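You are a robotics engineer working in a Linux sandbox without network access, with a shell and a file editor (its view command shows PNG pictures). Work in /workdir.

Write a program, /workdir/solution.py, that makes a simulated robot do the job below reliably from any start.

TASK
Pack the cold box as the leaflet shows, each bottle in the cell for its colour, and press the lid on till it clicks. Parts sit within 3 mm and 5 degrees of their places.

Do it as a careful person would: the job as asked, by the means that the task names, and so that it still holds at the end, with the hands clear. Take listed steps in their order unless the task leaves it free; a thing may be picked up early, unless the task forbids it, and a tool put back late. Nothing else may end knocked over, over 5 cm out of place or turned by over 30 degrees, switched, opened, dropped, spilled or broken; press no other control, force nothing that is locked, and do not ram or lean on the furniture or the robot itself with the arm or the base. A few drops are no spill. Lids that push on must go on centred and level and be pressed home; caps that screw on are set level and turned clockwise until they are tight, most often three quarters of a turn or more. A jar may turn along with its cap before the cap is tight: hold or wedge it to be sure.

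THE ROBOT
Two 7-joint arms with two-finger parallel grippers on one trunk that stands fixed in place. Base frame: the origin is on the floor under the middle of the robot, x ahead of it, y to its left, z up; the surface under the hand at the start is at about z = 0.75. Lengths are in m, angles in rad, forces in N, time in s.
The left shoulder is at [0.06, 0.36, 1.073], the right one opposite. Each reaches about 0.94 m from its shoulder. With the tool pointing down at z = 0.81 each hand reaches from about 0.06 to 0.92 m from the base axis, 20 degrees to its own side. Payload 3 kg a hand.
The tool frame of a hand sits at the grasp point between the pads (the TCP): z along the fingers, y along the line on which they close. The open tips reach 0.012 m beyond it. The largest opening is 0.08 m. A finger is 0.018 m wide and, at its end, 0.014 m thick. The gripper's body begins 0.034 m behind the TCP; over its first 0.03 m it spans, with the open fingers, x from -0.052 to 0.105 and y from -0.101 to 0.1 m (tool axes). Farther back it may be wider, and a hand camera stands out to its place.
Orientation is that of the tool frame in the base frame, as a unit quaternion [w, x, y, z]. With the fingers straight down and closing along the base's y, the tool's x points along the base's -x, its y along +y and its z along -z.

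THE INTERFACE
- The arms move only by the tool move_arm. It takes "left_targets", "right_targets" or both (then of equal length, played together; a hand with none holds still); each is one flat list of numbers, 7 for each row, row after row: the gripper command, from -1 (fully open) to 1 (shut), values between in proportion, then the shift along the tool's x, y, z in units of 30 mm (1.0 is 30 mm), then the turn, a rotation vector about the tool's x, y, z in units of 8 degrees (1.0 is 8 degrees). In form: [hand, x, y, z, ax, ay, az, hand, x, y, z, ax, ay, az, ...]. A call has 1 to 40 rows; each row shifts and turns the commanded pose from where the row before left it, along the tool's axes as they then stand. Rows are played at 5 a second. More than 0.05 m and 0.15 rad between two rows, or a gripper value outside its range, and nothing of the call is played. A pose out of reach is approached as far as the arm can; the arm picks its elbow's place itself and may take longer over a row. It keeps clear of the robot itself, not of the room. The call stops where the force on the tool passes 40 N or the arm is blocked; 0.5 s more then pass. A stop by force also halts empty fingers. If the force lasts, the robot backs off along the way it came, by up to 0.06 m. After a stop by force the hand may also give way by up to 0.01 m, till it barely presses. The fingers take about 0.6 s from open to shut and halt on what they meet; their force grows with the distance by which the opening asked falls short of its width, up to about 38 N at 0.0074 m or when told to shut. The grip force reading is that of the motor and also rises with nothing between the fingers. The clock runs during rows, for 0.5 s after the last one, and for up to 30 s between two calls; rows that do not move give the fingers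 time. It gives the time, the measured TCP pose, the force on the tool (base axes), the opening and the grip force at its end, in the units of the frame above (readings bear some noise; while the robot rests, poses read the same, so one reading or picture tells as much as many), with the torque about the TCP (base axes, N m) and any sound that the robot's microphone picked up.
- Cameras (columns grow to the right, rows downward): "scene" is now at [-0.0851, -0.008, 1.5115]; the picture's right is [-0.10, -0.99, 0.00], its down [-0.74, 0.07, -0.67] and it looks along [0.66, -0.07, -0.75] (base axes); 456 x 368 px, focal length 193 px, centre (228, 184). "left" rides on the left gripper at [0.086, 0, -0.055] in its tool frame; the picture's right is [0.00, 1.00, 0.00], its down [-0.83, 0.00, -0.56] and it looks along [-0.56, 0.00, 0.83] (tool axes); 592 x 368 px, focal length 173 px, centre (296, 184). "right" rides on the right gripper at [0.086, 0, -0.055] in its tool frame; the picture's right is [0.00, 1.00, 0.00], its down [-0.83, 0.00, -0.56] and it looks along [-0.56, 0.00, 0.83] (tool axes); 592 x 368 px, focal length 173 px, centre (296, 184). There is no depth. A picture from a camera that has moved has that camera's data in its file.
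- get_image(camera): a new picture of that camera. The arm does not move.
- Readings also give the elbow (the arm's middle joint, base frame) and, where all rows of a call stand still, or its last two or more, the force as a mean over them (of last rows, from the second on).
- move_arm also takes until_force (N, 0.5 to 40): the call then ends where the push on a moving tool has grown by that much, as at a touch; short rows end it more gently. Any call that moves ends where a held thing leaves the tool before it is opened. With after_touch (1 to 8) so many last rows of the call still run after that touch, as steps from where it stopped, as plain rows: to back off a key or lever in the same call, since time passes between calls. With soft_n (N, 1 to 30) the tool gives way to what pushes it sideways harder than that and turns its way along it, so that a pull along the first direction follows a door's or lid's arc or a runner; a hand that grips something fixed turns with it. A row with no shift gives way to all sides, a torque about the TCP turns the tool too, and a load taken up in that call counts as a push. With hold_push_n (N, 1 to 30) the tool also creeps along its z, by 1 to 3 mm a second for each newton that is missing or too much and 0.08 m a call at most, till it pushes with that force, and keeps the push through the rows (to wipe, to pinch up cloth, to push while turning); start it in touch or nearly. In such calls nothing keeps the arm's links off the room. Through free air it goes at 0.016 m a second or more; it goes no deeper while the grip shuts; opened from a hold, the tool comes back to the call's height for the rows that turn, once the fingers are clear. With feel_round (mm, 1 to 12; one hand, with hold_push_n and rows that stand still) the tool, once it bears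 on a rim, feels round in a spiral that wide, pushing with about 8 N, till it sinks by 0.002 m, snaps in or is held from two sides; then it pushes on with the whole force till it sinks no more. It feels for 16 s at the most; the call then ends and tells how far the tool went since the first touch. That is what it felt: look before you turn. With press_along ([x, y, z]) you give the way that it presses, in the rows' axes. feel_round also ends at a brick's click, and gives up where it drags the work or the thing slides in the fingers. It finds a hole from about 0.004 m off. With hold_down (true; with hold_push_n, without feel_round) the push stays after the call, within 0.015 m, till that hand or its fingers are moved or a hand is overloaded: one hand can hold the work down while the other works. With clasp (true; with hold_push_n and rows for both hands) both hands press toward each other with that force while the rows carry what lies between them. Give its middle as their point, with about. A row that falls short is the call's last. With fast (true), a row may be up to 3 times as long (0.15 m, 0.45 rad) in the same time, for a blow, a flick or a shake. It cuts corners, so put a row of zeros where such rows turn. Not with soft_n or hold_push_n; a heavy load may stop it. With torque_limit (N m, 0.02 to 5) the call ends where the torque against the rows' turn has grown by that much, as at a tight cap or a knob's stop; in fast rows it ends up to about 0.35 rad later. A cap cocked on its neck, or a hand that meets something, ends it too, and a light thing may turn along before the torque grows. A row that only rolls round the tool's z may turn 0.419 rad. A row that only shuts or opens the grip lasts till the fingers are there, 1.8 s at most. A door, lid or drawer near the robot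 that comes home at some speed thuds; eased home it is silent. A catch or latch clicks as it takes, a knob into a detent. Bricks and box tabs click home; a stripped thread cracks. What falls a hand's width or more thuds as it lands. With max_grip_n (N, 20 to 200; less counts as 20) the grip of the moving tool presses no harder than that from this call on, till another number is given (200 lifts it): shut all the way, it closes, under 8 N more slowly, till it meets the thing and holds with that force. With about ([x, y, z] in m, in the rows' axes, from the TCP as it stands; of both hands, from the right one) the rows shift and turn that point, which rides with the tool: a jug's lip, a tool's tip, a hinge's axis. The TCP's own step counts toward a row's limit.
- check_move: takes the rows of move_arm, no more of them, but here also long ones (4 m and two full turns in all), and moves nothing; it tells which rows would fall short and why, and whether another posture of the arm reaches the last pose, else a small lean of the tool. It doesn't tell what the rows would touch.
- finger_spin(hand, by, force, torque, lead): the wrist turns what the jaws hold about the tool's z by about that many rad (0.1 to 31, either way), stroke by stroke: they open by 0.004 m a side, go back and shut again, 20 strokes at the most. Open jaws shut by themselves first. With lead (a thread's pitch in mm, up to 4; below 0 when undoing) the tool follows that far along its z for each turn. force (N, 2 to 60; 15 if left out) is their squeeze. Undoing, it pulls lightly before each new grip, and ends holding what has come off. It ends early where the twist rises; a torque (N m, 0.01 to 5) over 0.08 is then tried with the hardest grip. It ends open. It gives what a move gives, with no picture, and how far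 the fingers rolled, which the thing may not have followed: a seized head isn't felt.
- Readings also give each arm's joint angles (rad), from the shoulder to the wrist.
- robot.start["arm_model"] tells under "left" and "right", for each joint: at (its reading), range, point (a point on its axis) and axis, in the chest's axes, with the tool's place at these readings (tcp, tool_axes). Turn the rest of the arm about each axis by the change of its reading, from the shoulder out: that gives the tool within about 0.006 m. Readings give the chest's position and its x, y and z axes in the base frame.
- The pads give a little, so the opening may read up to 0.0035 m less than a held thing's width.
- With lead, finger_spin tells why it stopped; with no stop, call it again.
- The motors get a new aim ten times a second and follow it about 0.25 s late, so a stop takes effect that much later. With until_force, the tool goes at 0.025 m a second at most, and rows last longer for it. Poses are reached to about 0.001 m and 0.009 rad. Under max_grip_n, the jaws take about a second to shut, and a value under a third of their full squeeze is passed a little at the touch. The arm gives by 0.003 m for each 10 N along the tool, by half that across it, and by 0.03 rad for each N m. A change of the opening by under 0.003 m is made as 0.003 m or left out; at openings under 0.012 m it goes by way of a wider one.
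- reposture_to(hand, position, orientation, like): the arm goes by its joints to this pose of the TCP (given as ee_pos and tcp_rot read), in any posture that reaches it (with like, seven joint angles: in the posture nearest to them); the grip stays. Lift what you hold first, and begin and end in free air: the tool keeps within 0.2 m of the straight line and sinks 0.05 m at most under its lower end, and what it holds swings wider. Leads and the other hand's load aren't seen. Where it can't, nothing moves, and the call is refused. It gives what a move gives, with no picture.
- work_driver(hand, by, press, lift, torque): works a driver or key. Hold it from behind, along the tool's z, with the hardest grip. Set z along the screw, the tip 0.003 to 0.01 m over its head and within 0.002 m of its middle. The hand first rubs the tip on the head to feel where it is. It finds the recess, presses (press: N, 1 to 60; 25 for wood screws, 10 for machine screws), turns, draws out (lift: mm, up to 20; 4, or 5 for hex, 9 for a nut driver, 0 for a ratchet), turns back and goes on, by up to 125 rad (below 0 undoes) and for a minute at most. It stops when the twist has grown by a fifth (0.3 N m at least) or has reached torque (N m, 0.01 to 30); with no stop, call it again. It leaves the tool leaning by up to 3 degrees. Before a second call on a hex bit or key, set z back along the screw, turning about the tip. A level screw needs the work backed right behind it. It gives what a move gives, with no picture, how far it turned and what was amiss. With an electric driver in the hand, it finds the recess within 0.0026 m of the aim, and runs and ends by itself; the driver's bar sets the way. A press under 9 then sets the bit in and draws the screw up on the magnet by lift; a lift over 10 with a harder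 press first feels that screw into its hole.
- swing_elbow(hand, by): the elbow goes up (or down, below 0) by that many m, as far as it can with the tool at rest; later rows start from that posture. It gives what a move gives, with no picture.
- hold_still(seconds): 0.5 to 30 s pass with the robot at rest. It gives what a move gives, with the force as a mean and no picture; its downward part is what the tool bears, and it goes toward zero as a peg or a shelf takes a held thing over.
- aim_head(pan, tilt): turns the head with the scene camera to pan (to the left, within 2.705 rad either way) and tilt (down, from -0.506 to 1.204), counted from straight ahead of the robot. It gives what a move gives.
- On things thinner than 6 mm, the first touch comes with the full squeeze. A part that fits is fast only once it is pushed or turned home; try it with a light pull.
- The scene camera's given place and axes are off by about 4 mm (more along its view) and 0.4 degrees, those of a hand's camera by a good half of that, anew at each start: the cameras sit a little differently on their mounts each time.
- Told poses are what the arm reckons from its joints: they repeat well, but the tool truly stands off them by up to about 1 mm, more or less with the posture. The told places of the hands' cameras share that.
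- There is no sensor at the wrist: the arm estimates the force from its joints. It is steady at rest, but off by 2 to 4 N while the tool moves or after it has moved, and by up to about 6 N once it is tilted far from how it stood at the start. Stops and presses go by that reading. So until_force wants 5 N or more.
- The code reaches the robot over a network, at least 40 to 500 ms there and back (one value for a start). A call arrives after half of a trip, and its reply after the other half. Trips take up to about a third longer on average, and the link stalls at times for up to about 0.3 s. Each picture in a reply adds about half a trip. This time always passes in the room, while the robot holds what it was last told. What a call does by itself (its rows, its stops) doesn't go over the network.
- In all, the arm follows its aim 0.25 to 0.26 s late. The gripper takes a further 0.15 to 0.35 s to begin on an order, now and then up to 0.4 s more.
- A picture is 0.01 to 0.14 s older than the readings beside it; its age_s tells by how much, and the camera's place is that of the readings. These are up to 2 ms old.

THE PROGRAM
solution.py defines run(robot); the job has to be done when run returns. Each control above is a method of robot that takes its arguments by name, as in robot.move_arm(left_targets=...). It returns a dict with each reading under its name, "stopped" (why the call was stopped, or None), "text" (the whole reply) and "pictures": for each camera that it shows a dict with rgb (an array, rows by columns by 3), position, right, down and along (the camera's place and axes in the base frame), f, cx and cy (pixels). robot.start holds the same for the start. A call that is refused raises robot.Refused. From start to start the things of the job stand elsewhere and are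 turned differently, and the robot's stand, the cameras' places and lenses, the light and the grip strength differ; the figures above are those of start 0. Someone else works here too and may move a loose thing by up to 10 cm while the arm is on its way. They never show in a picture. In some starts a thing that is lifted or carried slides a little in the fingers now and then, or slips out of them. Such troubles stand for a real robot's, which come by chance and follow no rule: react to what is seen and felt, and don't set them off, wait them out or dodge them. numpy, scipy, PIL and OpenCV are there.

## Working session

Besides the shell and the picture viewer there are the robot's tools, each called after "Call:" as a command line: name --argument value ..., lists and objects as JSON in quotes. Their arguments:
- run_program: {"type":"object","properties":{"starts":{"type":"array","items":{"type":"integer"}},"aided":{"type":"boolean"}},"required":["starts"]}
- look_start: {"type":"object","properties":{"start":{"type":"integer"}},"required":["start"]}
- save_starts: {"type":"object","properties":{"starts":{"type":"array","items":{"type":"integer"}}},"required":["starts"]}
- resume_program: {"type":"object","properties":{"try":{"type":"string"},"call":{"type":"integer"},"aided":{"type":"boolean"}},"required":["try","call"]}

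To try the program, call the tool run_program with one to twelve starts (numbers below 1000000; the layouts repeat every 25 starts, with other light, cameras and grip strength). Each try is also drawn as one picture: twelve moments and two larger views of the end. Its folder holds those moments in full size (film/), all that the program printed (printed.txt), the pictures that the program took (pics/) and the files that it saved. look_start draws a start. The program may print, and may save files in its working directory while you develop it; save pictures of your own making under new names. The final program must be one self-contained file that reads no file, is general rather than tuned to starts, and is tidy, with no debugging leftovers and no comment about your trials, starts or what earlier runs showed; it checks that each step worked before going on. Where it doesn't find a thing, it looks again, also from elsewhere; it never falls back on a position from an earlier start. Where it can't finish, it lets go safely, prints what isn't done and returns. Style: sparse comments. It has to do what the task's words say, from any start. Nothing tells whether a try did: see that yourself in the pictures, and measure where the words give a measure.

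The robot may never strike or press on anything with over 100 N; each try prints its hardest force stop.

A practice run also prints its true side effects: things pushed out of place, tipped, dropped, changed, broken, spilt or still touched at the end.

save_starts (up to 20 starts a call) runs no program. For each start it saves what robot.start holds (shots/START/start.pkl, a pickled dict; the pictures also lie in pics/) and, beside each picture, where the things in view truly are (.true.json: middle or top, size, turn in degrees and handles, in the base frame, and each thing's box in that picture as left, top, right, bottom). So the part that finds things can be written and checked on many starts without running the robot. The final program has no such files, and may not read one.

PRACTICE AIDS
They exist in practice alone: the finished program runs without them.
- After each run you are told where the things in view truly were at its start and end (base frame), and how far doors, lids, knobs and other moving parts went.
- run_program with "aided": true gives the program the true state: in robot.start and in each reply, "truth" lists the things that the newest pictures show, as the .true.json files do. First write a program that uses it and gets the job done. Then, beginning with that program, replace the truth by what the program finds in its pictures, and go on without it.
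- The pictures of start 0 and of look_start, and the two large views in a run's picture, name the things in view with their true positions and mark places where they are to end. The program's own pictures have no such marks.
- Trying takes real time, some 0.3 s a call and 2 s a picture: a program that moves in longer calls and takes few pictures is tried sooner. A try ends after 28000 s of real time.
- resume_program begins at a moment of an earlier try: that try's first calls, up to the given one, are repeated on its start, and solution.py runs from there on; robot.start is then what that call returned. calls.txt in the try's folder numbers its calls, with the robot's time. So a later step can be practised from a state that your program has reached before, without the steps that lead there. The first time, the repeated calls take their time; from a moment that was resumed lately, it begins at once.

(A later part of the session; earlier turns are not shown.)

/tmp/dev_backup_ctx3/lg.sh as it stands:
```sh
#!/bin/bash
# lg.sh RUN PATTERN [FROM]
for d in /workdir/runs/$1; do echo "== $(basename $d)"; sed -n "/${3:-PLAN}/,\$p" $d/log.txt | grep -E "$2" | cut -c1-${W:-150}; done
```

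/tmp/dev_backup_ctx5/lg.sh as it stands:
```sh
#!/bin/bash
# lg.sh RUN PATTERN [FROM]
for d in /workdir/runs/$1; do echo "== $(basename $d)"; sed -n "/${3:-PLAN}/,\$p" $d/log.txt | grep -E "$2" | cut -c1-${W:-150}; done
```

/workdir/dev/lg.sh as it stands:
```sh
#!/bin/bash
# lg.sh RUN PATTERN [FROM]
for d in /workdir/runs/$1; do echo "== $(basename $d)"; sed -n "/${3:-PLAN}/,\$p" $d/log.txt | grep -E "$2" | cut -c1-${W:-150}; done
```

```bash
cd /workdir/dev; W=150 ./lg.sh '021_start26' '.' 'PLAN lid' | head -34; W=150 ./lg.sh '021_start35' '.' 'PLAN lid' | head -24
```

```text
== 021_start26
437.5 #241 v65 PLAN lid left [0.0 0.0 68.0] lean 0 skew 180 drop 0 cost 0.279 from [-332.1 -76.3 0.2] tilt 0.292 to [-0.1 -0.3 74.5]
446.1 #247 v68 refit lid [92.3 90.0] 552 [0.3 0.2 0.4 0.6 5.8 0.8] 319 320 1
452.9 #250 v68 shut 14.5 29.7 [-0.1 -0.7 68.0]
461.5 #257 v69 gauge 0.666 185 [-0.0 0.5 1.0 8.0 -1.5 -1.0] 34.6 far 33.6 [-1.5 0.4 1.7 4.1 1.0 1.5] 14.7
466.9 #263 v70 gauge 0.258 189 [-0.3 0.4 -0.3 0.2 -4.1 -2.3] -26.2 far 28.3 [2.5 0.6 6.8 2.4 -10.1 2.5] 14.7
466.9 #263 v70    true [168.7 38.9 26.0] tilt 1 span 7 boxerr [-166.0 -38.6 0.3 3.2 -0.6 40.1]
468.8 #265 v70 down [4.2 0.1 31.6] [-0.4 -0.4 -2.4] True
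473.1 #270 v71 gauge 0.585 170 [0.2 -0.1 -0.0 -0.0 0.5 0.4] 25.2 far 27.9 [1.1 -0.0 -0.3 0.3 1.8 1.6] 14.7
473.1 #270 v71 slope -2.55 [4.3 0.1 32.0]
473.1 #270 v71    true [165.8 37.8 26.0] tilt 5 span 25 boxerr [-166.0 -38.6 0.3 3.2 -0.6 40.1]
478.3 #276 v72 gauge 0.589 171 [0.0 0.2 0.4 -0.4 3.9 2.4] 24.9 far 27.6 [-1.0 -0.1 0.7 1.9 0.8 -0.6] 14.7
478.3 #276 v72    true [158.8 36.6 21.0] tilt 6 span 29 boxerr [-166.0 -38.6 0.3 3.2 -0.6 40.1]
480.5 #278 v72 down [-1.4 -0.4 26.3] [-0.5 0.5 0.8] True
484.8 #283 v73 gauge 0.593 171 [0.4 -0.1 -0.2 2.1 6.5 -0.2] 25.5 far 22.9 [2.9 0.7 -0.8 1.6 5.7 -1.1] 14.7
484.8 #283 v73 slope -4.25 [-1.7 -0.1 25.6]
484.8 #283 v73    true [158.8 36.6 20.0] tilt 7 span 36 boxerr [-166.0 -38.6 0.3 3.2 -0.6 40.1]
490.0 #289 v74 gauge 0.6 173 [-0.7 -0.3 -1.1 -1.8 11.2 2.8] 24 far 26.1 [-1.1 -0.2 -1.6 3.0 8.2 -0.1] 14.7
490.0 #289 v74    true [157.8 37.5 22.0] tilt 7 span 34 boxerr [-166.0 -38.6 0.3 3.2 -0.6 40.1]
492.1 #291 v74 down [-1.7 -0.3 26.2] [0.3 1.1 0.9] True
496.3 #296 v75 gauge 0.608 172 [-0.1 0.1 -0.4 -1.2 4.9 -8.2] 25.4 far 24.9 [3.5 -0.2 -0.4 -0.7 14.3 1.0] 14.7
496.3 #296 v75 slope 5.79 [-0.9 0.1 27.0]
496.3 #296 v75    true [158.8 37.6 21.0] tilt 7 span 33 boxerr [-166.0 -38.6 0.3 3.2 -0.6 40.1]
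501.5 #302 v76 gauge 0.591 174 [-0.4 -0.6 -1.0 -2.6 12.9 -5.5] 22.9 far 26.9 [2.5 0.7 -2.6 2.3 18.4 -0.3] 14.7
501.5 #302 v76    true [159.8 36.6 23.0] tilt 7 span 33 boxerr [-166.0 -38.6 0.3 3.2 -0.6 40.1]
503.5 #304 v76 down [-0.3 -0.4 26.9] [-1.8 2.1 -0.1] True
507.7 #309 v77 gauge 0.563 173 [0.1 -0.5 -0.4 -0.6 17.8 -3.7] 20.6 far 22.9 [1.7 -0.2 -0.8 -1.6 21.5 -0.2] 14.7
507.7 #309 v77 slope -7.09 [-0.2 -0.1 27.4]
507.7 #309 v77    true [160.8 37.6 22.0] tilt 7 span 33 boxerr [-166.0 -38.6 0.3 3.2 -0.6 40.1]
512.9 #315 v78 gauge 0.6 173 [0.3 -0.6 -1.2 -2.2 28.0 -0.6] 23.9 far 29.5 [1.9 -0.6 -1.7 -1.5 30.3 1.4] 14.7
512.9 #315 v78    true [158.8 37.6 23.0] tilt 6 span 31 boxerr [-166.0 -38.6 0.3 3.2 -0.6 40.1]
515.0 #317 v78 down [-1.4 0.3 27.4] [-0.8 2.1 -0.2] True
519.2 #322 v79 gauge 0.62 172 [0.5 -0.6 -0.7 -1.9 28.2 -2.5] 21.9 far 26.6 [1.7 -0.5 -1.2 -2.9 28.2 -2.6] 14.7
519.2 #322 v79 slope -0.512 [-1.2 0.3 27.8]
== 021_start35
533.9 #255 v68 PLAN lid left [0.0 0.0 68.0] lean 0 skew 0 drop 0 cost 0.312 from [-308.5 -4.7 0.5] tilt 0.566 to [0.5 1.1 73.9]
549.1 #262 v71 refit lid [94.7 91.4] 557 [0.8 -0.7 0.5 -3.0 6.4 2.5] 340 340 1
555.0 #265 v71 shut 18.6 21.8 [0.1 -0.2 67.6]
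559.5 #267 v71 TROUBLE the left hand did not get through (out of reach)
560.6 #269 v72    true [-156.5 3.3 3.3] tilt 1 span 6 boxerr [-140.3 4.6 -0.0 3.8 -0.7 73.8]
568.8 #271 v72 set -3.8 [-0.5 0.6 -0.1]
578.2 #277 v74 lid 0.949 [-319.7 -7.2 -2.6] 14.4
578.2 #277 v74 PLAN lid left [0.0 0.0 68.0] lean -10 skew 0 drop 0 cost 0.618 from [-319.7 -7.2 -2.6] tilt 2.45 to [-0.6 1.5 74.0]
589.6 #283 v77 refit lid [89.9 91.6] 533 [0.8 -0.9 0.5 -5.8 2.0 2.0] 306 306 1
595.7 #286 v77 shut 18.2 21.7 [0.4 -0.5 67.7]
605.8 #288 v77 STOP stopped in row 34 (left hand): the force on the tool passed its limit at 40 N (the readings are from after the stop); the commande
605.8 #288 v77 KEY stops so far 1, the hardest at 40 N
605.8 #288 v77 TROUBLE the left hand did not get through (stopped in row 34 (left hand): the force on the tool passed its limit at 40 N (the readings 
607.0 #290 v78    true [136.6 10.6 -2.5] tilt 12 span 45 boxerr [-140.3 3.6 -0.0 3.8 -0.7 73.8]
614.3 #291 v78 TROUBLE the left hand did not get through (out of reach)
615.5 #293 v79    true [-4.1 -0.2 -6.6] tilt 4 span 18 boxerr [0.0 0.0 0.0 0.0 0.0 0.0]
621.9 #295 v79 set 6.39 [-0.6 1.1 1.5]
631.9 #301 v81 lid 0.958 [-323.6 -9.1 -3.1] 14.9
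631.9 #301 v81 PLAN lid left [0.0 0.0 68.0] lean -10 skew 180 drop 0 cost 0.631 from [-323.6 -9.1 -3.1] tilt 2.47 to [-0.6 1.5 74.0]
643.4 #307 v84 refit lid [92.3 89.6] 527 [0.3 -0.1 0.9 -6.4 4.4 0.5] 300 300 1
649.1 #310 v84 shut 18.7 22.2 [0.7 0.2 68.1]
659.3 #317 v85 gauge 0.313 182 [0.1 -0.2 -0.0 1.9 7.0 -0.9] -19.4 far -1.78 [1.1 0.1 6.4 -3.0 80.2 -0.3] 15.4
665.4 #323 v86 gauge 0.328 181 [0.3 -0.6 -1.3 -0.9 13.6 -2.8] -18.7 far -25.3 [5.2 -0.2 9.3 -3.7 85.2 -8.3] 15.4
```

View /workdir/runs/021_start26/film.png

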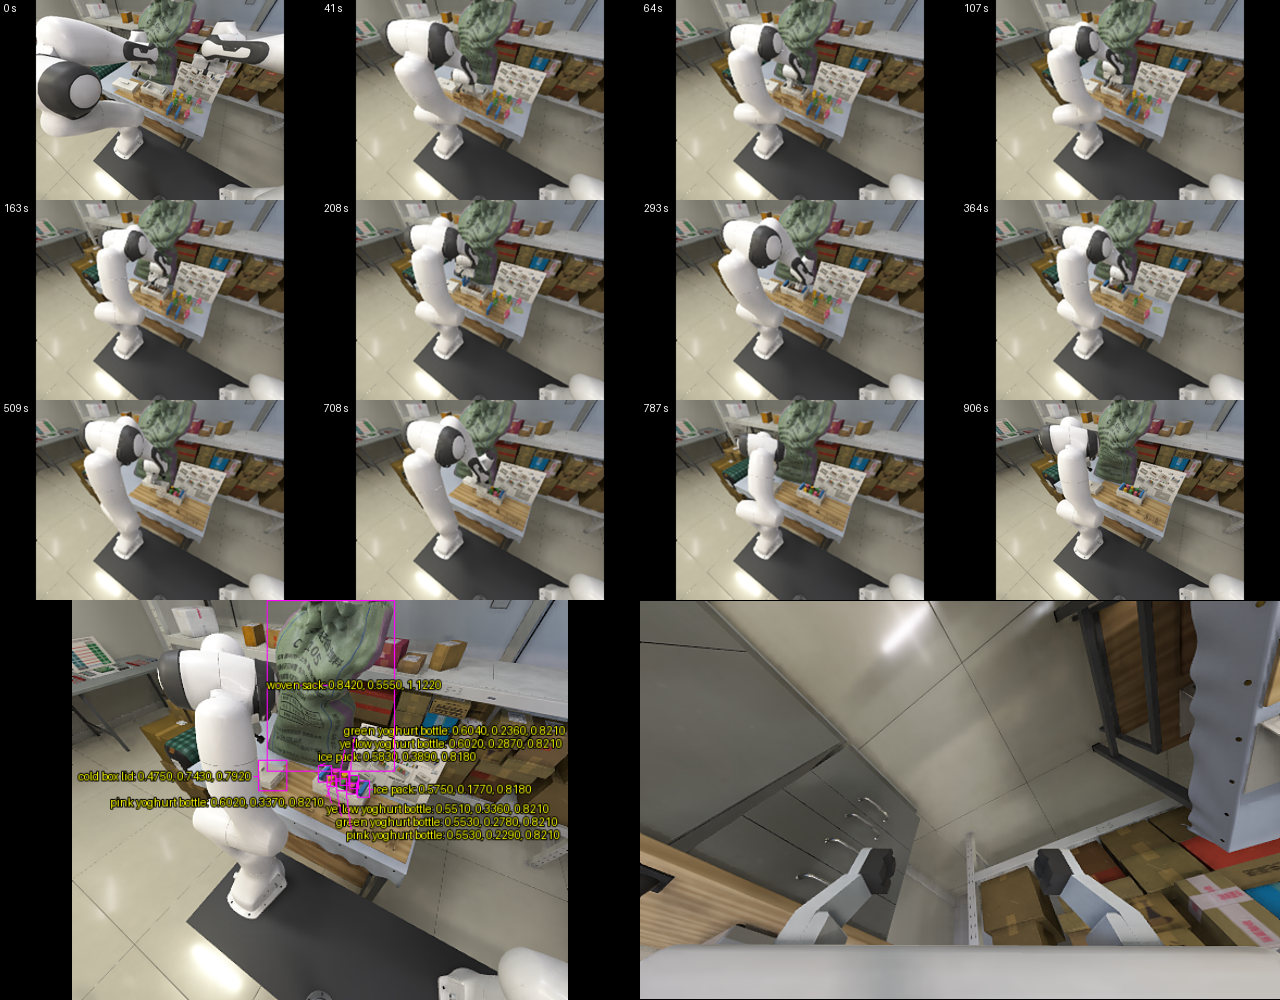

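```bash
cd /workdir/dev; ls; wc -l p*.py; cat p1_geo.py
```

```text
base0.py
build.sh
devhead.py
e1.py
e2.py
e3.py
e4.py
e5.py
e6.py
e7.py
e8.py
lab.py
lg.sh
m1.py
m2.py
meas.py
mont.py
mv.py
p1_geo.py
p2_arm.py
p3_see.py
p4_move.py
p5_find.py
p6_bench.py
p7_hand.py
p8_job.py
t0.py
t1.py
t10.py
t11.py
t12.py
t13.py
t2.py
t3.py
t4.py
t5.py
t6.py
t7.py
t8.py
t9.py
util.py
  347 p1_geo.py
  170 p2_arm.py
  276 p3_see.py
  194 p4_move.py
  244 p5_find.py
  189 p6_bench.py
  235 p7_hand.py
  204 p8_job.py
 1859 total
"""Packs the cold box as its leaflet shows and presses the lid on.

Every part is a small 3-D model that is fitted to the pictures. The box frame has its origin under
the middle of the box, x toward the logger's end and y away from the parts' holders.
"""
import itertools
import re

import cv2
import numpy as np
from scipy.spatial.transform import Rotation

UP = np.array([0.0, 0.0, 1.0])
DOWN = np.diag([-1.0, 1.0, -1.0])


class Trouble(Exception):
    """A step didn't work."""


# ---------------------------------------------------------------- geometry

def turn(vector):
    return Rotation.from_rotvec(vector).as_matrix()


def turn_of(matrix):
    return Rotation.from_matrix(matrix).as_rotvec()


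def pose(position=(0, 0, 0), axes=None):
    T = np.eye(4)
    T[:3, 3] = position
    if axes is not None:
        T[:3, :3] = axes
    return T


def flat(x, y, z=0.0, yaw=0.0):
    c, s = np.cos(yaw), np.sin(yaw)
    return np.array([[c, -s, 0, x], [s, c, 0, y], [0, 0, 1, z], [0, 0, 0, 1.0]])


def twist(six):
    return pose(six[:3], turn(six[3:]))


def untwist(T):
    return np.r_[T[:3, 3], turn_of(T[:3, :3])]


def inv(T):
    return pose(-T[:3, 3] @ T[:3, :3], T[:3, :3].T)


def carry(T, points):
    return np.asarray(points, float) @ T[:3, :3].T + T[:3, 3]


def shifted(T, by):
    return pose(T[:3, 3] + by, T[:3, :3])


def raised(T, by):
    return shifted(T, by * UP)


def unit(v):
    return v / (np.linalg.norm(v, axis=-1, keepdims=True) + 1e-12)


def wrap(angle):
    return (angle + np.pi) % (2 * np.pi) - np.pi


def yaw_of(T):
    return np.arctan2(T[..., 1, 0], T[..., 0, 0])


def tilt_of(T):
    return np.arccos(np.clip(T[2, 2], -1, 1))


def swing_to(axis):
    """The shortest turn that takes the upward direction to this axis, as a rotation vector."""
    normal = np.cross(UP, axis)
    return unit(normal) * np.arctan2(np.linalg.norm(normal, axis=-1, keepdims=True), axis[..., 2:])


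def tool_axes(heading, pitch=0.0):
    """Fingers down, the camera looking toward heading; pitch swings the fingertips that way."""
    return turn([0, 0, heading]) @ turn([0, -pitch, 0]) @ DOWN


# ---------------------------------------------------------------- shapes

SIDES = 12


def block(x0, x1, y0, y1, z0, z1):
    """A convex solid is a set of planes, (normal, -offset) in each row."""
    (x0, x1), (y0, y1) = sorted((x0, x1)), sorted((y0, y1))
    planes = [(1, 0, 0, -x1), (-1, 0, 0, x0), (0, 1, 0, -y1), (0, -1, 0, y0), (0, 0, 1, -z1), (0, 0, -1, z0)]
    return np.array(planes + planes[:1] * (SIDES - 4), float)


def cone(r0, z0, r1, z1):
    a = np.arange(SIDES) * 2 * np.pi / SIDES
    slope = (r1 - r0) / (z1 - z0)
    side = np.c_[np.cos(a), np.sin(a), np.full(SIDES, -slope), np.full(SIDES, slope * z0 - r0)]
    return np.vstack([side / np.hypot(1, slope), [(0, 0, 1, -z1), (0, 0, -1, z0)]])


def outline(hx, hy, z):
    c = [(-hx, -hy, z), (hx, -hy, z), (hx, hy, z), (-hx, hy, z)]
    return [(c[i], c[(i + 1) % 4]) for i in range(4)]


def posts(hx, hy, z0, z1):
    return [((x, y, z0), (x, y, z1)) for x in (-hx, hx) for y in (-hy, hy)]


def ring(x, y, z, r, start=0.0, end=2 * np.pi, n=24):
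    a = np.linspace(start, end, n + 1)
    p = np.c_[x + 1.004 * r * np.cos(a), y + 1.004 * r * np.sin(a), np.full(n + 1, z)]
    return list(zip(p[:-1], p[1:]))


def skin(x0, x1, y0, y1, z0, z1, step):
    """Points all over the faces of a block."""
    axes = [np.linspace(a, b, int(np.ceil(abs(b - a) / step)) + 1) for a, b in ((x0, x1), (y0, y1), (z0, z1))]
    grid = np.stack(np.meshgrid(*axes, indexing='ij'), -1)
    inner = np.zeros(grid.shape[:3], bool)
    inner[1:-1, 1:-1, 1:-1] = True
    return grid[~inner]


class Shape:
    """Edges to be found in pictures, solids that hide and obstruct, and points on the surface."""

    greys = 1.0  # how much an edge in brightness counts beside one in colour
    fewest = 1  # the least number of points that are sought on a line

    def __init__(self, lines, solids, hull, shrink=0.0004):
        self.lines = np.array(lines, float).reshape(-1, 2, 3)
        self.solids = np.array(solids)
        self.hull = np.array(hull, float)
        self.shrink = shrink
        self.height = self.hull[:, 2].max()
        self.middle = (self.hull.min(0) + self.hull.max(0)) / 2
        self.radius = np.linalg.norm(self.hull - self.middle, axis=1).max()

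    def edges(self, eye):
        return self.lines

    def outward(self, points):
        """The way in which each edge point moves when the thing looks stouter than it is."""
        return np.sign(points) * (0, 1, 0)


class Round(Shape):
    """A body of revolution, given as (radius, height) pairs from the foot up."""

    def __init__(self, profile, creases):
        self.sections = [(*a, *b) for a, b in zip(profile, profile[1:]) if b[1] > a[1]]
        self.profile, self.creases = profile, creases
        a = np.arange(12) * np.pi / 6
        hull = [(r * np.cos(t), r * np.sin(t), z) for r0, z0, r1, z1 in self.sections for t in a
                for r, z in np.linspace((r0, z0), (r1, z1), int((z1 - z0) / 0.015) + 2)]
        super().__init__([], [cone(*s) for s in self.sections], hull, shrink=0.0012)

    def edges(self, eye):
        away, toward = np.hypot(*eye[:2]) + 1e-9, np.arctan2(eye[1], eye[0])
        lines = []
        for r0, z0, r1, z1 in self.sections:
            k = (r0 + (r1 - r0) * (eye[2] - z0) / (z1 - z0)) / away
            if abs(k) < 1 and z1 - z0 > 0.005:
                for a in (toward + np.arccos(k), toward - np.arccos(k)):
                    lines.append([(r * np.cos(a), r * np.sin(a), z) for r, z in ((r0, z0), (r1, z1))])
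        for r, z in self.creases:
            lines += ring(0, 0, z, r, n=24 if r > 0.01 else 12)
        return np.array(lines, float)

    def outward(self, points):
        return unit(points * (1, 1, 0))


FLOOR, RIB, SHOULDER, RIM = 0.016, 0.060, 0.074, 0.084
TABLE, BOARD_THICK = 0.75, 0.009
HOLE = (0.086, -0.0268)
SLOT_X = 0.0247
CELL_X, CELL_Y = 0.051, 0.026
POCKET_X = 0.107
LID_BODY, LID_TOP = 0.050, 0.071


def box_shape():
    lines = outline(0.134, 0.0665, SHOULDER) + outline(0.126, 0.0585, RIM) + outline(0.118, 0.0505, RIM)
    lines += posts(0.134, 0.0665, 0.015, SHOULDER) + ring(*HOLE, RIB, 0.0066, n=12)
    solids = [block(-0.134, 0.134, -0.0665, 0.0665, 0, FLOOR)]
    for s in (1, -1):
        lines.append(((s * 0.0962, -0.0505, RIB), (s * 0.0962, 0.0505, RIB)))
        for t in (0.002, -0.002):
            lines += [((s * 0.076, t, RIB), (s * 0.076, np.sign(t) * 0.0505, RIB)),
                      ((s * 0.076, t, RIB), (s * 0.0837, t, RIB)), ((s * 0.076, t, RIB), (s * 0.076, t, FLOOR))]
        solids += [block(s * 0.118, s * 0.134, -0.0665, 0.0665, 0, SHOULDER),
                   block(s * 0.118, s * 0.126, -0.0585, 0.0585, 0, RIM),
                   block(-0.134, 0.134, s * 0.0505, s * 0.0665, 0, SHOULDER),
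                   block(-0.126, 0.126, s * 0.0505, s * 0.0585, 0, RIM),
                   block(s * 0.076, s * 0.0962, -0.0505, 0.0505, 0, RIB)]
    return Shape(lines, solids, skin(-0.134, 0.134, -0.0665, 0.0665, 0, RIM, 0.02))


def card_shape(half, slots):
    t, h = 0.0015, 0.056
    ends = [-half] + [x + d for x in slots for d in (-0.0048, 0.0048)] + [half]
    lines = posts(half, t, 0.003, h) + [((x, -t, z), (x, t, z)) for x in (-half, half) for z in (0, h)]
    for y in (-t, t):
        lines += [((a, y, h), (b, y, h)) for a, b in zip(ends[::2], ends[1::2])]
        lines += [((x + d, y, 0.030), (x + d, y, 0.052)) for x in slots for d in (-0.0018, 0.0018)]
        lines += [((s * 0.006, y, 0), (s * half, y, 0)) for s in (-1, 1)]
    return Shape(lines, [block(-half, half, -t, t, 0, h)], skin(-half, half, -t, t, 0, h, 0.015), 0.0002)


class Rounded(Shape):
    """A shape with a bar on it whose edges are rounded, so that only its silhouette is sharp."""

    def __init__(self, half, foot, rounding, lines=(), solids=(), hull=()):
        x, y, z = half
        span = (-x, x, -y, y, foot, foot + 2 * z)
        super().__init__(lines, [block(*span), *solids], [*skin(*span, 0.02), *hull],
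                         np.array([[0.65 * rounding]] + [[0.0004]] * len(solids)))
        self.core, self.centre, self.rounding = np.array(half) - rounding, (0, 0, foot + z), rounding

    def edges(self, eye):
        lines, eye = list(self.lines), eye - self.centre
        for along in range(3):
            i, j = (along + 1) % 3, (along + 2) % 3
            for signs in itertools.product((1, -1), repeat=2):
                corner = self.core[[i, j]] * signs
                d = eye[[i, j]] - corner
                spread = np.arccos(min(1, self.rounding / np.linalg.norm(d)))
                for a in np.arctan2(d[1], d[0]) + np.array([spread, -spread]):
                    normal = np.array([np.cos(a), np.sin(a)])
                    if (normal * signs >= 0).all():
                        line = np.zeros((2, 3))
                        line[:, [i, j]] = corner + self.rounding * normal
                        line[:, along] = -self.core[along], self.core[along]
                        lines.append(line + self.centre)
        return np.array(lines).reshape(-1, 2, 3)


def lid_shape():
    x, y = 0.1342, 0.0666
    span = (-x, x, -y, y, 0, LID_BODY)
    lines = outline(x, y, 0) + outline(x, y, LID_BODY) + posts(x, y, 0, LID_BODY)
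    return Rounded((0.045, 0.013, 0.013), LID_BODY - 0.0042, 0.003, lines, [block(*span)], skin(*span, 0.025))


SLANT = pose((0, 0, 0.138), turn([np.radians(55), 0, 0]))


def leaflet_shape():
    x, y = 0.21, 0.162
    sheet, foot = block(-x, x, -y, y, -0.02, 0) @ inv(SLANT), block(-x, x, 0.0, 0.1, 0, 0.12)
    return Shape(carry(SLANT, outline(x, y, 0)), [sheet, foot], carry(SLANT, skin(-x, x, -y, y, -0.02, 0, 0.1)))


# Holders on the packing board: the part that stands in it, and its place in the box frame.
HOLDERS = [('long divider', -0.030, -0.124, 0), ('short divider', -0.095, -0.180, 0),
           ('short divider', 0.035, -0.180, 0), ('ice pack', 0.235, -0.147, np.pi / 2),
           ('ice pack', 0.315, -0.147, np.pi / 2), ('logger', 0.145, -0.137, 0)]
HOLDER_SIZE = {'long divider': (0.062, 0.012, 0.015), 'short divider': (0.040, 0.012, 0.015),
               'ice pack': (0.040, 0.020, 0.015), 'logger': (0.016, 0.016, 0.025)}
BOARD_SPAN = (-0.39, 0.39, -0.21, 0.086)


def board_shape():
    solids = [block(*BOARD_SPAN, -0.02, 0), block(-0.9, 0.7, -0.25, 0.6, -0.1, -BOARD_THICK),
              block(-0.145, 0.145, -0.035, 0.035, -0.01, 0.012), block(-0.05, 0.05, -0.078, 0.078, -0.01, 0.012)]
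    for name, x, y, yaw in HOLDERS:
        hx, hy, h = HOLDER_SIZE[name]
        solids.append(block(-hx, hx, -hy, hy, -0.01, h) @ inv(flat(x, y, 0, yaw)))
    return Shape([], solids, skin(-0.9, 0.7, -0.25, 0.6, -0.1, 0.025, 1.0))


def zone(*span):
    """A space to keep out of: that of the goods behind the board, or of a parked arm about its shoulder."""
    return Shape([], [block(*span)], skin(*span, 1.0))


SHAPES = {
    'box': box_shape(), 'board': board_shape(), 'leaflet': leaflet_shape(),
    'backdrop': zone(-0.45, 0.13, 0.147, 0.5, -0.01, 0.75), 'arm': zone(-0.2, 0.5, -0.15, 0.15, -0.4, 0.5),
    'lid': lid_shape(), 'long divider': card_shape(0.0827, (-SLOT_X, SLOT_X)),
    'short divider': card_shape(0.0493, ()), 'ice pack': Rounded((0.049, 0.010, 0.043), 0, 0.005),
    'logger': Round([(0.0056, 0), (0.0056, 0.061), (0.0073, 0.064), (0.0073, 0.088)], [(0.0073, 0.0876)]),
    'bottle': Round([(0.0185, 0), (0.0212, 0.003), (0.0212, 0.060), (0.0147, 0.073), (0.0147, 0.092)],
                    [(0.0185, 0), (0.0213, 0.060), (0.0147, 0.0733), (0.0147, 0.092)]),
}
SHAPES['ice pack'].greys, SHAPES['ice pack'].fewest = 0.1, 12
SHAPES['bottle'].greys = SHAPES['logger'].greys = 0.3


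class Thing:
    def __init__(self, kind, at, colour=None):
        self.kind, self.at, self.colour = kind, at, colour
        self.shape = SHAPES[kind]
        self.name = f'{colour} {kind}' if kind == 'bottle' else kind
        self.packed = self.restood = False

    def solids(self):
        return self.shape.solids @ inv(self.at)

    def middle(self):
        return carry(self.at, self.shape.middle)


def solid(things):
    return [t for t in things if t.kind != 'backdrop']


def gaps(points, things, radii=0.0):
    """How far each point stays from the things, up to 0.05; below zero where it enters them."""
    least = np.full(len(points), 0.05) + radii
    for thing in things:
        near = np.linalg.norm(points - thing.middle(), axis=1) < thing.shape.radius + least
        if near.any():
            planes = thing.solids()
            least[near] = np.minimum(least[near], (planes[..., :3] @ points[near].T + planes[..., 3:]).max(1).min(0))
    return least - radii


def gap(points, things, radii=0.0):
    return gaps(points, things, radii).min()


def hidden(eye, points, solids, grown):
    """Which points a solid, grown by so much, hides from the eye."""
    start = solids[..., :3] @ eye + solids[..., 3] - grown
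    rate = solids[..., :3] @ (points - eye).T
    rate[np.abs(rate) < 1e-12] = 1e-12
    t = -start[..., None] / rate
    enter, leave = np.where(rate < 0, t, 0).max(1), np.where(rate > 0, t, 1).min(1)
    return (np.maximum(enter, 0) < np.minimum(leave, 1)).any(0)
```

```bash
cd /workdir/dev; cat p2_arm.py p4_move.py
```

```text
# ---------------------------------------------------------------- arms

EYE = pose((0.086, 0, -0.055), np.array([[0, 1, 0], [-0.8268, 0, -0.5624], [-0.5624, 0, 0.8268]]).T)
WIDE = 0.08
PARKED = 0.6
ROW_UNITS = np.repeat([0.03, np.radians(8)], 3)
PALM = np.vstack([skin(-0.021, 0.021, -0.101, 0.101, -0.050, -0.0345, 0.011),
                  skin(-0.032, 0.032, -0.104, 0.104, -0.125, -0.058, 0.023),
                  skin(0.068, 0.105, -0.018, 0.018, -0.075, -0.036, 0.013),
                  skin(0.03, 0.07, -0.008, 0.008, -0.095, -0.062, 0.02)])
FINGER = np.array([(x, y, z) for z, w, y0, y1 in ((0.012, 0.009, 0.002, 0.014), (0.003, 0.009, 0, 0.015),
                                                  (-0.007, 0.0095, 0.002, 0.016), (-0.017, 0.0105, 0.008, 0.022),
                                                  (-0.027, 0.0105, 0.012, 0.027))
                   for x in (-w, 0, w) for y in (y0, (y0 + y1) / 2, y1)])


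def hand_points(opening):
    finger = FINGER + (0, opening / 2, 0)
    return np.vstack([PALM, finger, finger * (1, -1, 1)])


def finger_solids(opening):
    w = opening / 2
    return np.array([block(-0.0105, 0.0105, s * (w + y0), s * (w + y1), z0, z1) for s in (1, -1)
                     for y0, y1, z0, z1 in ((0, 0.015, -0.012, 0.012), (0.005, 0.027, -0.04, -0.008))])


class Arm:
    def __init__(self, robot, side):
        self.robot, self.side = robot, side
        self.sign = 1 if side == 'left' else -1
        start = robot.start
        model = start['arm_model'][side]
        chest = pose(start['chest position'], np.array(start['chest axes'], float).T)
        self.zero, self.range = np.array(model['at']), np.array(model['range'])
        self.points = carry(chest, model['point'])
        self.axes = unit(np.array(model['axis']) @ chest[:3, :3].T)
        self.tool = chest @ pose(model['tcp'], np.array(model['tool_axes']).T)
        self.shoulder = self.points[0]
        self.keep_out = Thing('arm', flat(*self.shoulder * (1, -1, 1), -PARKED * self.sign))
        self.shunned = []
        self.camera = Camera(side)
        self.heard = ''
        self.read(start)
        self.aim, self.samples = self.at, 1
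        self.width = WIDE
        self.load = self.hold = self.origin = None
        self.parked = False

    def read(self, reply):
        w, x, y, z = reply[self.side + '_tcp_rot']
        self.at = pose(reply[self.side + '_ee_pos'], Rotation.from_quat([x, y, z, w]).as_matrix())
        self.joints = np.array(reply[self.side + '_joint angles'])
        self.force = np.array(reply[self.side + '_ft_force'])
        self.opening = reply[self.side + '_opening']
        self.reply = reply
        self.heard += str(reply.get('heard', ''))

    def chain(self, q):
        """Tool axes and place, joint points and joint axes for rows of joint angles."""
        R, p = np.tile(np.eye(3), (len(q), 1, 1)), np.zeros((len(q), 3))
        points, axes = [], []
        for i in range(7):
            points.append(R @ self.points[i] + p)
            axes.append(R @ self.axes[i])
            R = R @ turn((q[:, i:i + 1] - self.zero[i]) * self.axes[i])
            p = points[-1] - R @ self.points[i]
        return R @ self.tool[:3, :3], R @ self.tool[:3, 3] + p, np.stack(points, 1), np.stack(axes, 1)

    def bearing(self, position):
        d = np.asarray(position) - self.shoulder
        return np.arctan2(d[..., 1], d[..., 0])

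    def split(self, T):
        """The lean of tool poses, and their heading as the wrist gets there."""
        lean = swing_to(-T[..., :3, 2])
        centre = self.bearing(T[..., :3, 3]) + self.sign * self.range[6].mean()
        return lean, centre + wrap(yaw_of(turn(-lean) @ T[..., :3, :3] @ DOWN) - centre)

    def solve(self, poses):
        """Joint angles for tool poses with the elbow up, and how awkward each is (inf: out of reach)."""
        poses = np.array(poses)
        bearing = self.bearing(poses[:, :3, 3])
        q = np.tile([0, 0.5, 0, 1.7, 0, 0.95, 0.0], (len(poses), 1))
        q[:, 0] = -self.sign * bearing
        q[:, 6] = self.sign * (self.split(poses)[1] - bearing)
        free = [0, 1, 3, 4, 5, 6]
        for _ in range(16):
            R, p, points, axes = self.chain(q)
            miss = np.c_[poses[:, :3, 3] - p, 0.3 * turn_of(poses[:, :3, :3] @ R.transpose(0, 2, 1))]
            J = np.concatenate([np.cross(axes, p[:, None] - points), 0.3 * axes], 2)[:, free]
            step = np.linalg.solve(J @ J.transpose(0, 2, 1) + 1e-4 * np.eye(6), J @ miss[..., None])[..., 0]
            q[:, free] += step / np.maximum(1, np.abs(step).max(1, keepdims=True) / 0.4)
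            q[:, 3] = np.maximum(q[:, 3], 0.6)
        room = np.minimum(q - self.range[:, 0], self.range[:, 1] - q).min(1)
        cost = (4 * np.maximum(0, 1.1 - q[:, 3]) ** 2 + 6 * np.maximum(0, 0.5 - q[:, 5]) ** 2
                + 3 * np.maximum(0, 0.5 - room) ** 2 + 0.15 * q[:, 4] ** 2 + 0.03 * q[:, 6] ** 2)
        for T in self.shunned:
            cost += 3 * (np.abs(poses - T)[:, :3] * (1, 1, 1, 5) < 0.35).all((1, 2))
        cost[(np.linalg.norm(miss, axis=1) > 0.0005) | (room < 0.04) | (q[:, 5] < 0.15)] = np.inf
        return q, cost

    def links(self, q):
        """Balls that cover the forearm and the wrist, for rows of joint angles: middles and radii."""
        _, tip, points, axes = self.chain(q)
        elbow, wrist, flange = points[:, 3], points[:, 5], points[:, 6]
        balls = [(elbow + t * (wrist - elbow), 0.065) for t in (0, 0.25, 0.5, 0.75)]
        balls += [(wrist + t * axes[:, 5], 0.055) for t in (-0.06, 0, 0.06)]
        balls += [(flange + t * unit(flange - tip), 0.05) for t in (0.035, 0.08, 0.13)]
        return np.vstack([b[0] for b in balls]), np.repeat([b[1] for b in balls], len(q))

    def between(self, A, B, step=0.04, angle=0.13):
        """Poses from A (left out) to B, turning the way round that the wrist allows."""
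        (lean0, heading0), (lean1, heading1) = self.split(A), self.split(B)
        swept = np.linalg.norm(lean1 - lean0) + abs(heading1 - heading0)
        n = int(max(1, np.ceil(np.linalg.norm(B[:3, 3] - A[:3, 3]) / step), np.ceil(swept / angle)))
        return [pose(A[:3, 3] + t * (B[:3, 3] - A[:3, 3]),
                     turn(lean0 + t * (lean1 - lean0)) @ tool_axes(heading0 + t * (heading1 - heading0)))
                for t in np.arange(1, n + 1) / n]

    def play(self, poses, **options):
        """Leads the tool through the poses. Returns why it was stopped, or None."""
        grip = float(np.clip(1 - 2 * self.width / WIDE, -1, 1))
        for first in range(0, len(poses), 40):
            way = [self.aim, *poses[first:first + 40]]
            steps = [untwist(inv(A) @ B) / ROW_UNITS for A, B in zip(way, way[1:])]
            rows = [float(v) for step in steps for v in (grip, *step)]
            self.read(self.robot.move_arm(**{self.side + '_targets': rows}, **options))
            stopped = self.reply['stopped'] or ('out of reach' if 'out of reach' in self.reply['text'] else None)
            self.track(way, stopped or '', free=not options)
            if stopped or self.short_of(way[-1], 0.02):
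                return stopped or 'fell short'
        return None

    def track(self, way, stopped, free):
        """Keeps account of the commanded pose, about which the measured one scatters."""
        row = re.search(r"row (\d+).*on the row's line", stopped)
        off = untwist(inv(way[-1]) @ self.at)
        if row:
            A, B = way[int(row[1]) - 1:][:2]
            line = B[:3, 3] - A[:3, 3]
            share = np.clip(line @ (self.at[:3, 3] - A[:3, 3]) / (line @ line + 1e-12), 0, 1)
            self.aim, self.samples = A @ twist(share * untwist(inv(A) @ B)), 2
        elif stopped or np.linalg.norm(off[:3]) > 0.006:
            self.aim, self.samples = self.at, 1
        elif not free or np.allclose(way[0], way[-1]):
            self.aim = way[-1]
        else:
            dev_off(self, way[-1], off)  #DEV
            self.samples = min(self.samples + 1, 6)
            self.aim = way[-1] @ twist(off / self.samples)

    def move(self, *goals, step=0.04, **options):
        poses = [self.aim]
        for goal in goals:
            poses += poses[1:][-1:] + self.between(poses[-1], goal, step)
        return self.play(poses[1:], **options)

    def short_of(self, T, slack=0.006):
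        off = untwist(inv(T) @ self.at)
        return np.linalg.norm(off[:3]) > slack or np.linalg.norm(off[3:]) > 6 * slack

    def jaws(self, width):
        self.width = width
        self.play([self.aim] * 3)

    def rest(self):
        self.read(self.robot.hold_still(seconds=0.5))


# ---------------------------------------------------------------- getting about

SIGHT = np.arccos(EYE[2, 2])


def clearance(poses, points, things):
    return gap(np.vstack([carry(T, points) for T in poses]), things)


def arm_clearance(arm, poses, things):
    """How far the forearm and wrist stay from the things; -1 where a pose is out of reach."""
    q, cost = arm.solve(poses)
    if not np.isfinite(cost).all():
        return -1
    middles, radii = arm.links(q)
    return gap(middles, things + [arm.keep_out], radii)


def find_route(arm, start, goal, points, things):
    """Stops that lead the hand, given as points with its load, to the goal: above loose things where it can."""
    ends = [(T[:3, 3], arm_clearance(arm, [T], things)) for T in (start, goal)]
    marginal = [place for place, room in ends if room == -1]
    hand_room = min(0.02, clearance([start, goal], points, things) - 0.001)
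    arm_room = min([0.02] + [room - 0.003 for _, room in ends if room > -1])

    def lifted(T, level):
        return raised(T, max(0, TABLE + level - carry(T, points)[:, 2].min()))

    def eased(T, by):
        out = (T[:3, 3] - arm.shoulder) * (1, 1, 0)
        return shifted(T, unit(out) * np.clip(0.48 - np.linalg.norm(out), -by, by))

    routes = [(-1 if np.allclose(start[:2], goal[:2], atol=0.02) else 6, [goal])]
    for by, level in itertools.product((0, 0.08, 0.2), (0.075, 0.115, 0.15, 0.2, 0.27, 0.34)):
        a, b = lifted(start, level), lifted(goal, level)
        a2, b2, cost = eased(a, by), eased(b, by), 5 * by + (3 * level if level > 0.1 else 3)
        routes.append((cost, [a, a2, b2, b, goal]))
        routes.append((cost + 0.5, [a, a2, pose(a2[:3, 3], b[:3, :3]), b2, b, goal]))
        routes.append((cost + 0.6, [a, a2, pose(b2[:3, 3], a[:3, :3]), b2, b, goal]))
        if by:
            routes += [(cost + 1, [a, a2, b2, goal]), (cost + 1.1, [a2, b2, b, goal]), (cost + 2, [a2, b2, goal])]
    best = (np.inf, None)
    for cost, route in sorted(routes, key=lambda r: r[0]):
        if cost >= best[0]:
            break
        stops = [b for a, b in zip([start] + route, route) if not np.allclose(a, b, atol=1e-3)] or [goal]
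        poses = [T for a, b in zip([start] + stops, stops) for T in arm.between(a, b, 0.02)]
        inner = [T for T in poses[::-2] if all(np.linalg.norm(T[:3, 3] - place) > 0.04 for place in marginal)]
        spare = arm_clearance(arm, inner, things) if inner else arm_room
        if spare >= min(arm_room, 0.004):
            room = clearance(poses, points, things)
            cost += 200 * max(0, hand_room - room) + 100 * max(0, arm_room - spare)
            if room >= min(hand_room, 0.006) and cost < best[0]:
                best = (cost, stops)
    return best[1]


def viewpoints(arm, target, distance, heading, slant):
    """Tool poses whose camera sees the target about so, the best first. Slant is counted from above."""
    poses, costs = [], []
    for aside, steeper, farther, under in itertools.product(
            (0, 0.3, -0.3, 0.6, -0.6, 1.0, -1.0, 1.5, -1.5), (0, 0.2, -0.2, -0.45), (1, 1.2, 1.5), (0, 0.2, 0.4)):
        angle = slant - steeper
        sight = turn([0, 0, heading + aside]) @ (np.sin(angle), 0, -np.cos(angle))
        pitch = angle - SIGHT + under
        axes = tool_axes(heading + aside, pitch)
        poses.append(pose(target - distance * farther * sight - axes @ EYE[:3, 3], axes))
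        costs.append((aside / 0.6) ** 2 + (steeper / 0.3) ** 2 + ((farther - 1) / 0.25) ** 2 + (pitch / 0.5) ** 2
                     + (under / 0.6) ** 2)
    costs = np.array(costs) + arm.solve(poses)[1]
    return [poses[k] for k in np.argsort(costs) if np.isfinite(costs[k])]


# ---------------------------------------------------------------- choosing grips

class Grips:
    """How a kind of part may be taken: its width there, and the TCP's offsets and heights with their costs.

    Settling is how far it shifts and pitches in the closing fingers. Taken at a skew, it swings into line with them.
    """

    def __init__(self, width, offsets, heights, leans, spins=2, drops=(0,), gape=0.007, give=0.004, settling=(0, 0),
                 skews=(0,)):
        self.width, self.drops, self.gape, self.settling = width, drops, gape, settling
        self.least, self.skews = max(width - give, 0.4 * width), np.radians(skews)
        self.spins = [flat(0, 0, 0, 2 * np.pi * k / spins) for k in range(spins)]
        self.styles = [(pose((side * x, 0, z), tool_axes(0, np.radians(way * lean))),
                        x_cost + z_cost + min((lean / 35) ** 2, lean / 30))
                       for x, x_cost in offsets for side in ((1, -1) if x else (1,)) for z, z_cost in heights
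                       for lean in leans for way in ((1, -1) if lean else (1,))]

    def holds(self, opening):
        return self.least < opening < self.width + 0.003


GRIPS = {
    'long divider': Grips(0.003, [(0, 0), (0.045, 1.5)], [(0.052, 0), (0.055, 0.3), (0.058, 1.0)],
                          (0, 8, 16, 24), drops=(0.028,)),
    'short divider': Grips(0.003, [(0, 0), (0.018, 0.8), (0.027, 1.2)], [(0.052, 0), (0.055, 0.3), (0.058, 1.0)],
                           (0, 10, 20, 30), drops=(0.019,)),
    'ice pack': Grips(0.020, [(0, 0), (0.018, 0.4), (0.03, 1.0)], [(0.0795, 0), (0.082, 0.2)],
                      (0, 10, 20, 30, 40), drops=(0, 0.003, 0.006), settling=(0.0012, 0.025)),
    'logger': Grips(0.0146, [(0, 0), (0.003, 0.1)], [(0.082, 0), (0.085, 0.2)], (0, 12, 24, 36), 24,
                    drops=(0, 0.004, 0.008), settling=(0.0005, 0.008)),
    'bottle': Grips(0.0294, [(0, 0)], [(0.0865, 0)], (0, 12, 24, 36, 45, 54, 63, 72, 81, 90), 24,
                    drops=(0, 0.004), gape=0.009, settling=(0.0015, 0.03)),
    'lid': Grips(0.0252, [(0, 0), (0.015, 0.3), (0.028, 1.0)], [(0.0655, 0), (0.068, 0.2)], (0, 10, 20, 30, 40, 48),
                 gape=0.018, give=0.015, settling=(0.001, 0.012), skews=(0, 18, -18, 34, -34)),
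}
LET_GO = 0.0035
HOVER = 0.055


class Plan:
    """One carry: the arm, the tool's pose on the part, the part's spin at the pick, and where it is to go."""

    def __init__(self, thing, arm, style, spin, target, drop, cost):
        self.thing, self.arm, self.style, self.spin = thing, arm, style, spin
        self.target, self.drop, self.cost = target, drop, cost
        self.hold = None

    def grasp(self):
        return self.thing.at @ self.spin @ self.style

    def face(self, grasp):
        """Keeps the hand's heading as in this grasp, after a round thing was measured anew."""
        if isinstance(self.thing.shape, Round):
            self.spin = flat(0, 0, 0, yaw_of(inv(self.thing.at) @ grasp @ inv(self.style)))


def plan_carry(thing, targets, arms, things, limit=np.inf):
    """The easiest way to take the thing to one of the targets, given as (pose, cost); or None."""
    grips = GRIPS[thing.kind]
    others = [t for t in things if t is not thing]
    wide, narrow = hand_points(grips.width + 2 * grips.gape), hand_points(grips.width + 2 * LET_GO)
    styles = np.array([s for s, _ in grips.styles])
    spins = np.array(grips.spins)
    places = np.array([T @ spin for T, _ in targets for spin in spins])
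    place_costs = np.repeat([c for _, c in targets], len(spins))

    def reach(arm, poses):
        costs = np.full(poses.shape[:2], np.inf)
        upright = poses[..., 2, 2] < 0.05
        if upright.any():
            costs[upright] = arm.solve(poses[upright])[1]
        return costs

    def easiest(arm, poses, costs, points, among, least, drops, rise):
        best = (np.inf, None, 0)
        for k in np.argsort(costs):
            if costs[k] >= best[0]:
                break
            for drop in drops:
                T = raised(poses[k], drop)
                room = clearance([T], points, among)
                if room > least:
                    room = min(room, clearance([raised(T, h) for h in (0.012, 0.03, 0.06)], points, among))
                cost = costs[k] + 70 * (drop - drops[0]) + 100 * max(0, 0.006 - room)
                if room > least and cost < best[0]:
                    room = arm_clearance(arm, [T, raised(T, rise)], among)
                    cost += 100 * max(0, 0.015 - room) + (arm_clearance(arm, [raised(T, 0.1)], []) < 0)
                    if room > -0.008 and cost < best[0]:
                        best = (cost, k, drop)
        return best

    def swings_freely(spin):
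        return gap(carry(thing.at @ spin, thing.shape.hull), [t for t in others if t.kind != 'board']) > 0.006

    turns = np.array([[spin @ pose(style[:3, 3]) @ flat(0, 0, 0, skew) @ pose(-style[:3, 3])
                       for skew in grips.skews for spin in spins] for style in styles])
    skews = np.repeat(np.abs(grips.skews), len(spins))
    picks, puts = thing.at @ turns @ styles[:, None], places[None] @ styles[:, None]
    options = []
    for arm in arms:
        pick_costs = reach(arm, picks) + 4 * skews
        usable = np.isfinite(pick_costs).any(1)
        put_costs = np.full(puts.shape[:2], np.inf)
        put_costs[usable] = reach(arm, puts[usable]) + place_costs
        options += [(cost + pick_costs[i].min() + put_costs[i].min(), i, arm, pick_costs[i], put_costs[i])
                    for i, (_, cost) in enumerate(grips.styles)]
    plan = None
    for bound, i, arm, pick_costs, put_costs in sorted(options, key=lambda o: o[0]):
        if bound >= limit:
            break
        pick_costs[[k for k in np.flatnonzero(skews) if pick_costs[k] < limit and not swings_freely(turns[i, k])]] = np.inf
        pick_cost, j, _ = easiest(arm, picks[i], pick_costs, wide, things, 0.002, (0,), HOVER)
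        if j is not None:
            put_cost, k, drop = easiest(arm, puts[i], put_costs, narrow, others, 0.0012, grips.drops, 0.085)
            cost = grips.styles[i][1] + pick_cost + put_cost
            if cost < limit:
                plan, limit = Plan(thing, arm, styles[i], turns[i, j], places[k], drop, cost), cost
    return plan
```

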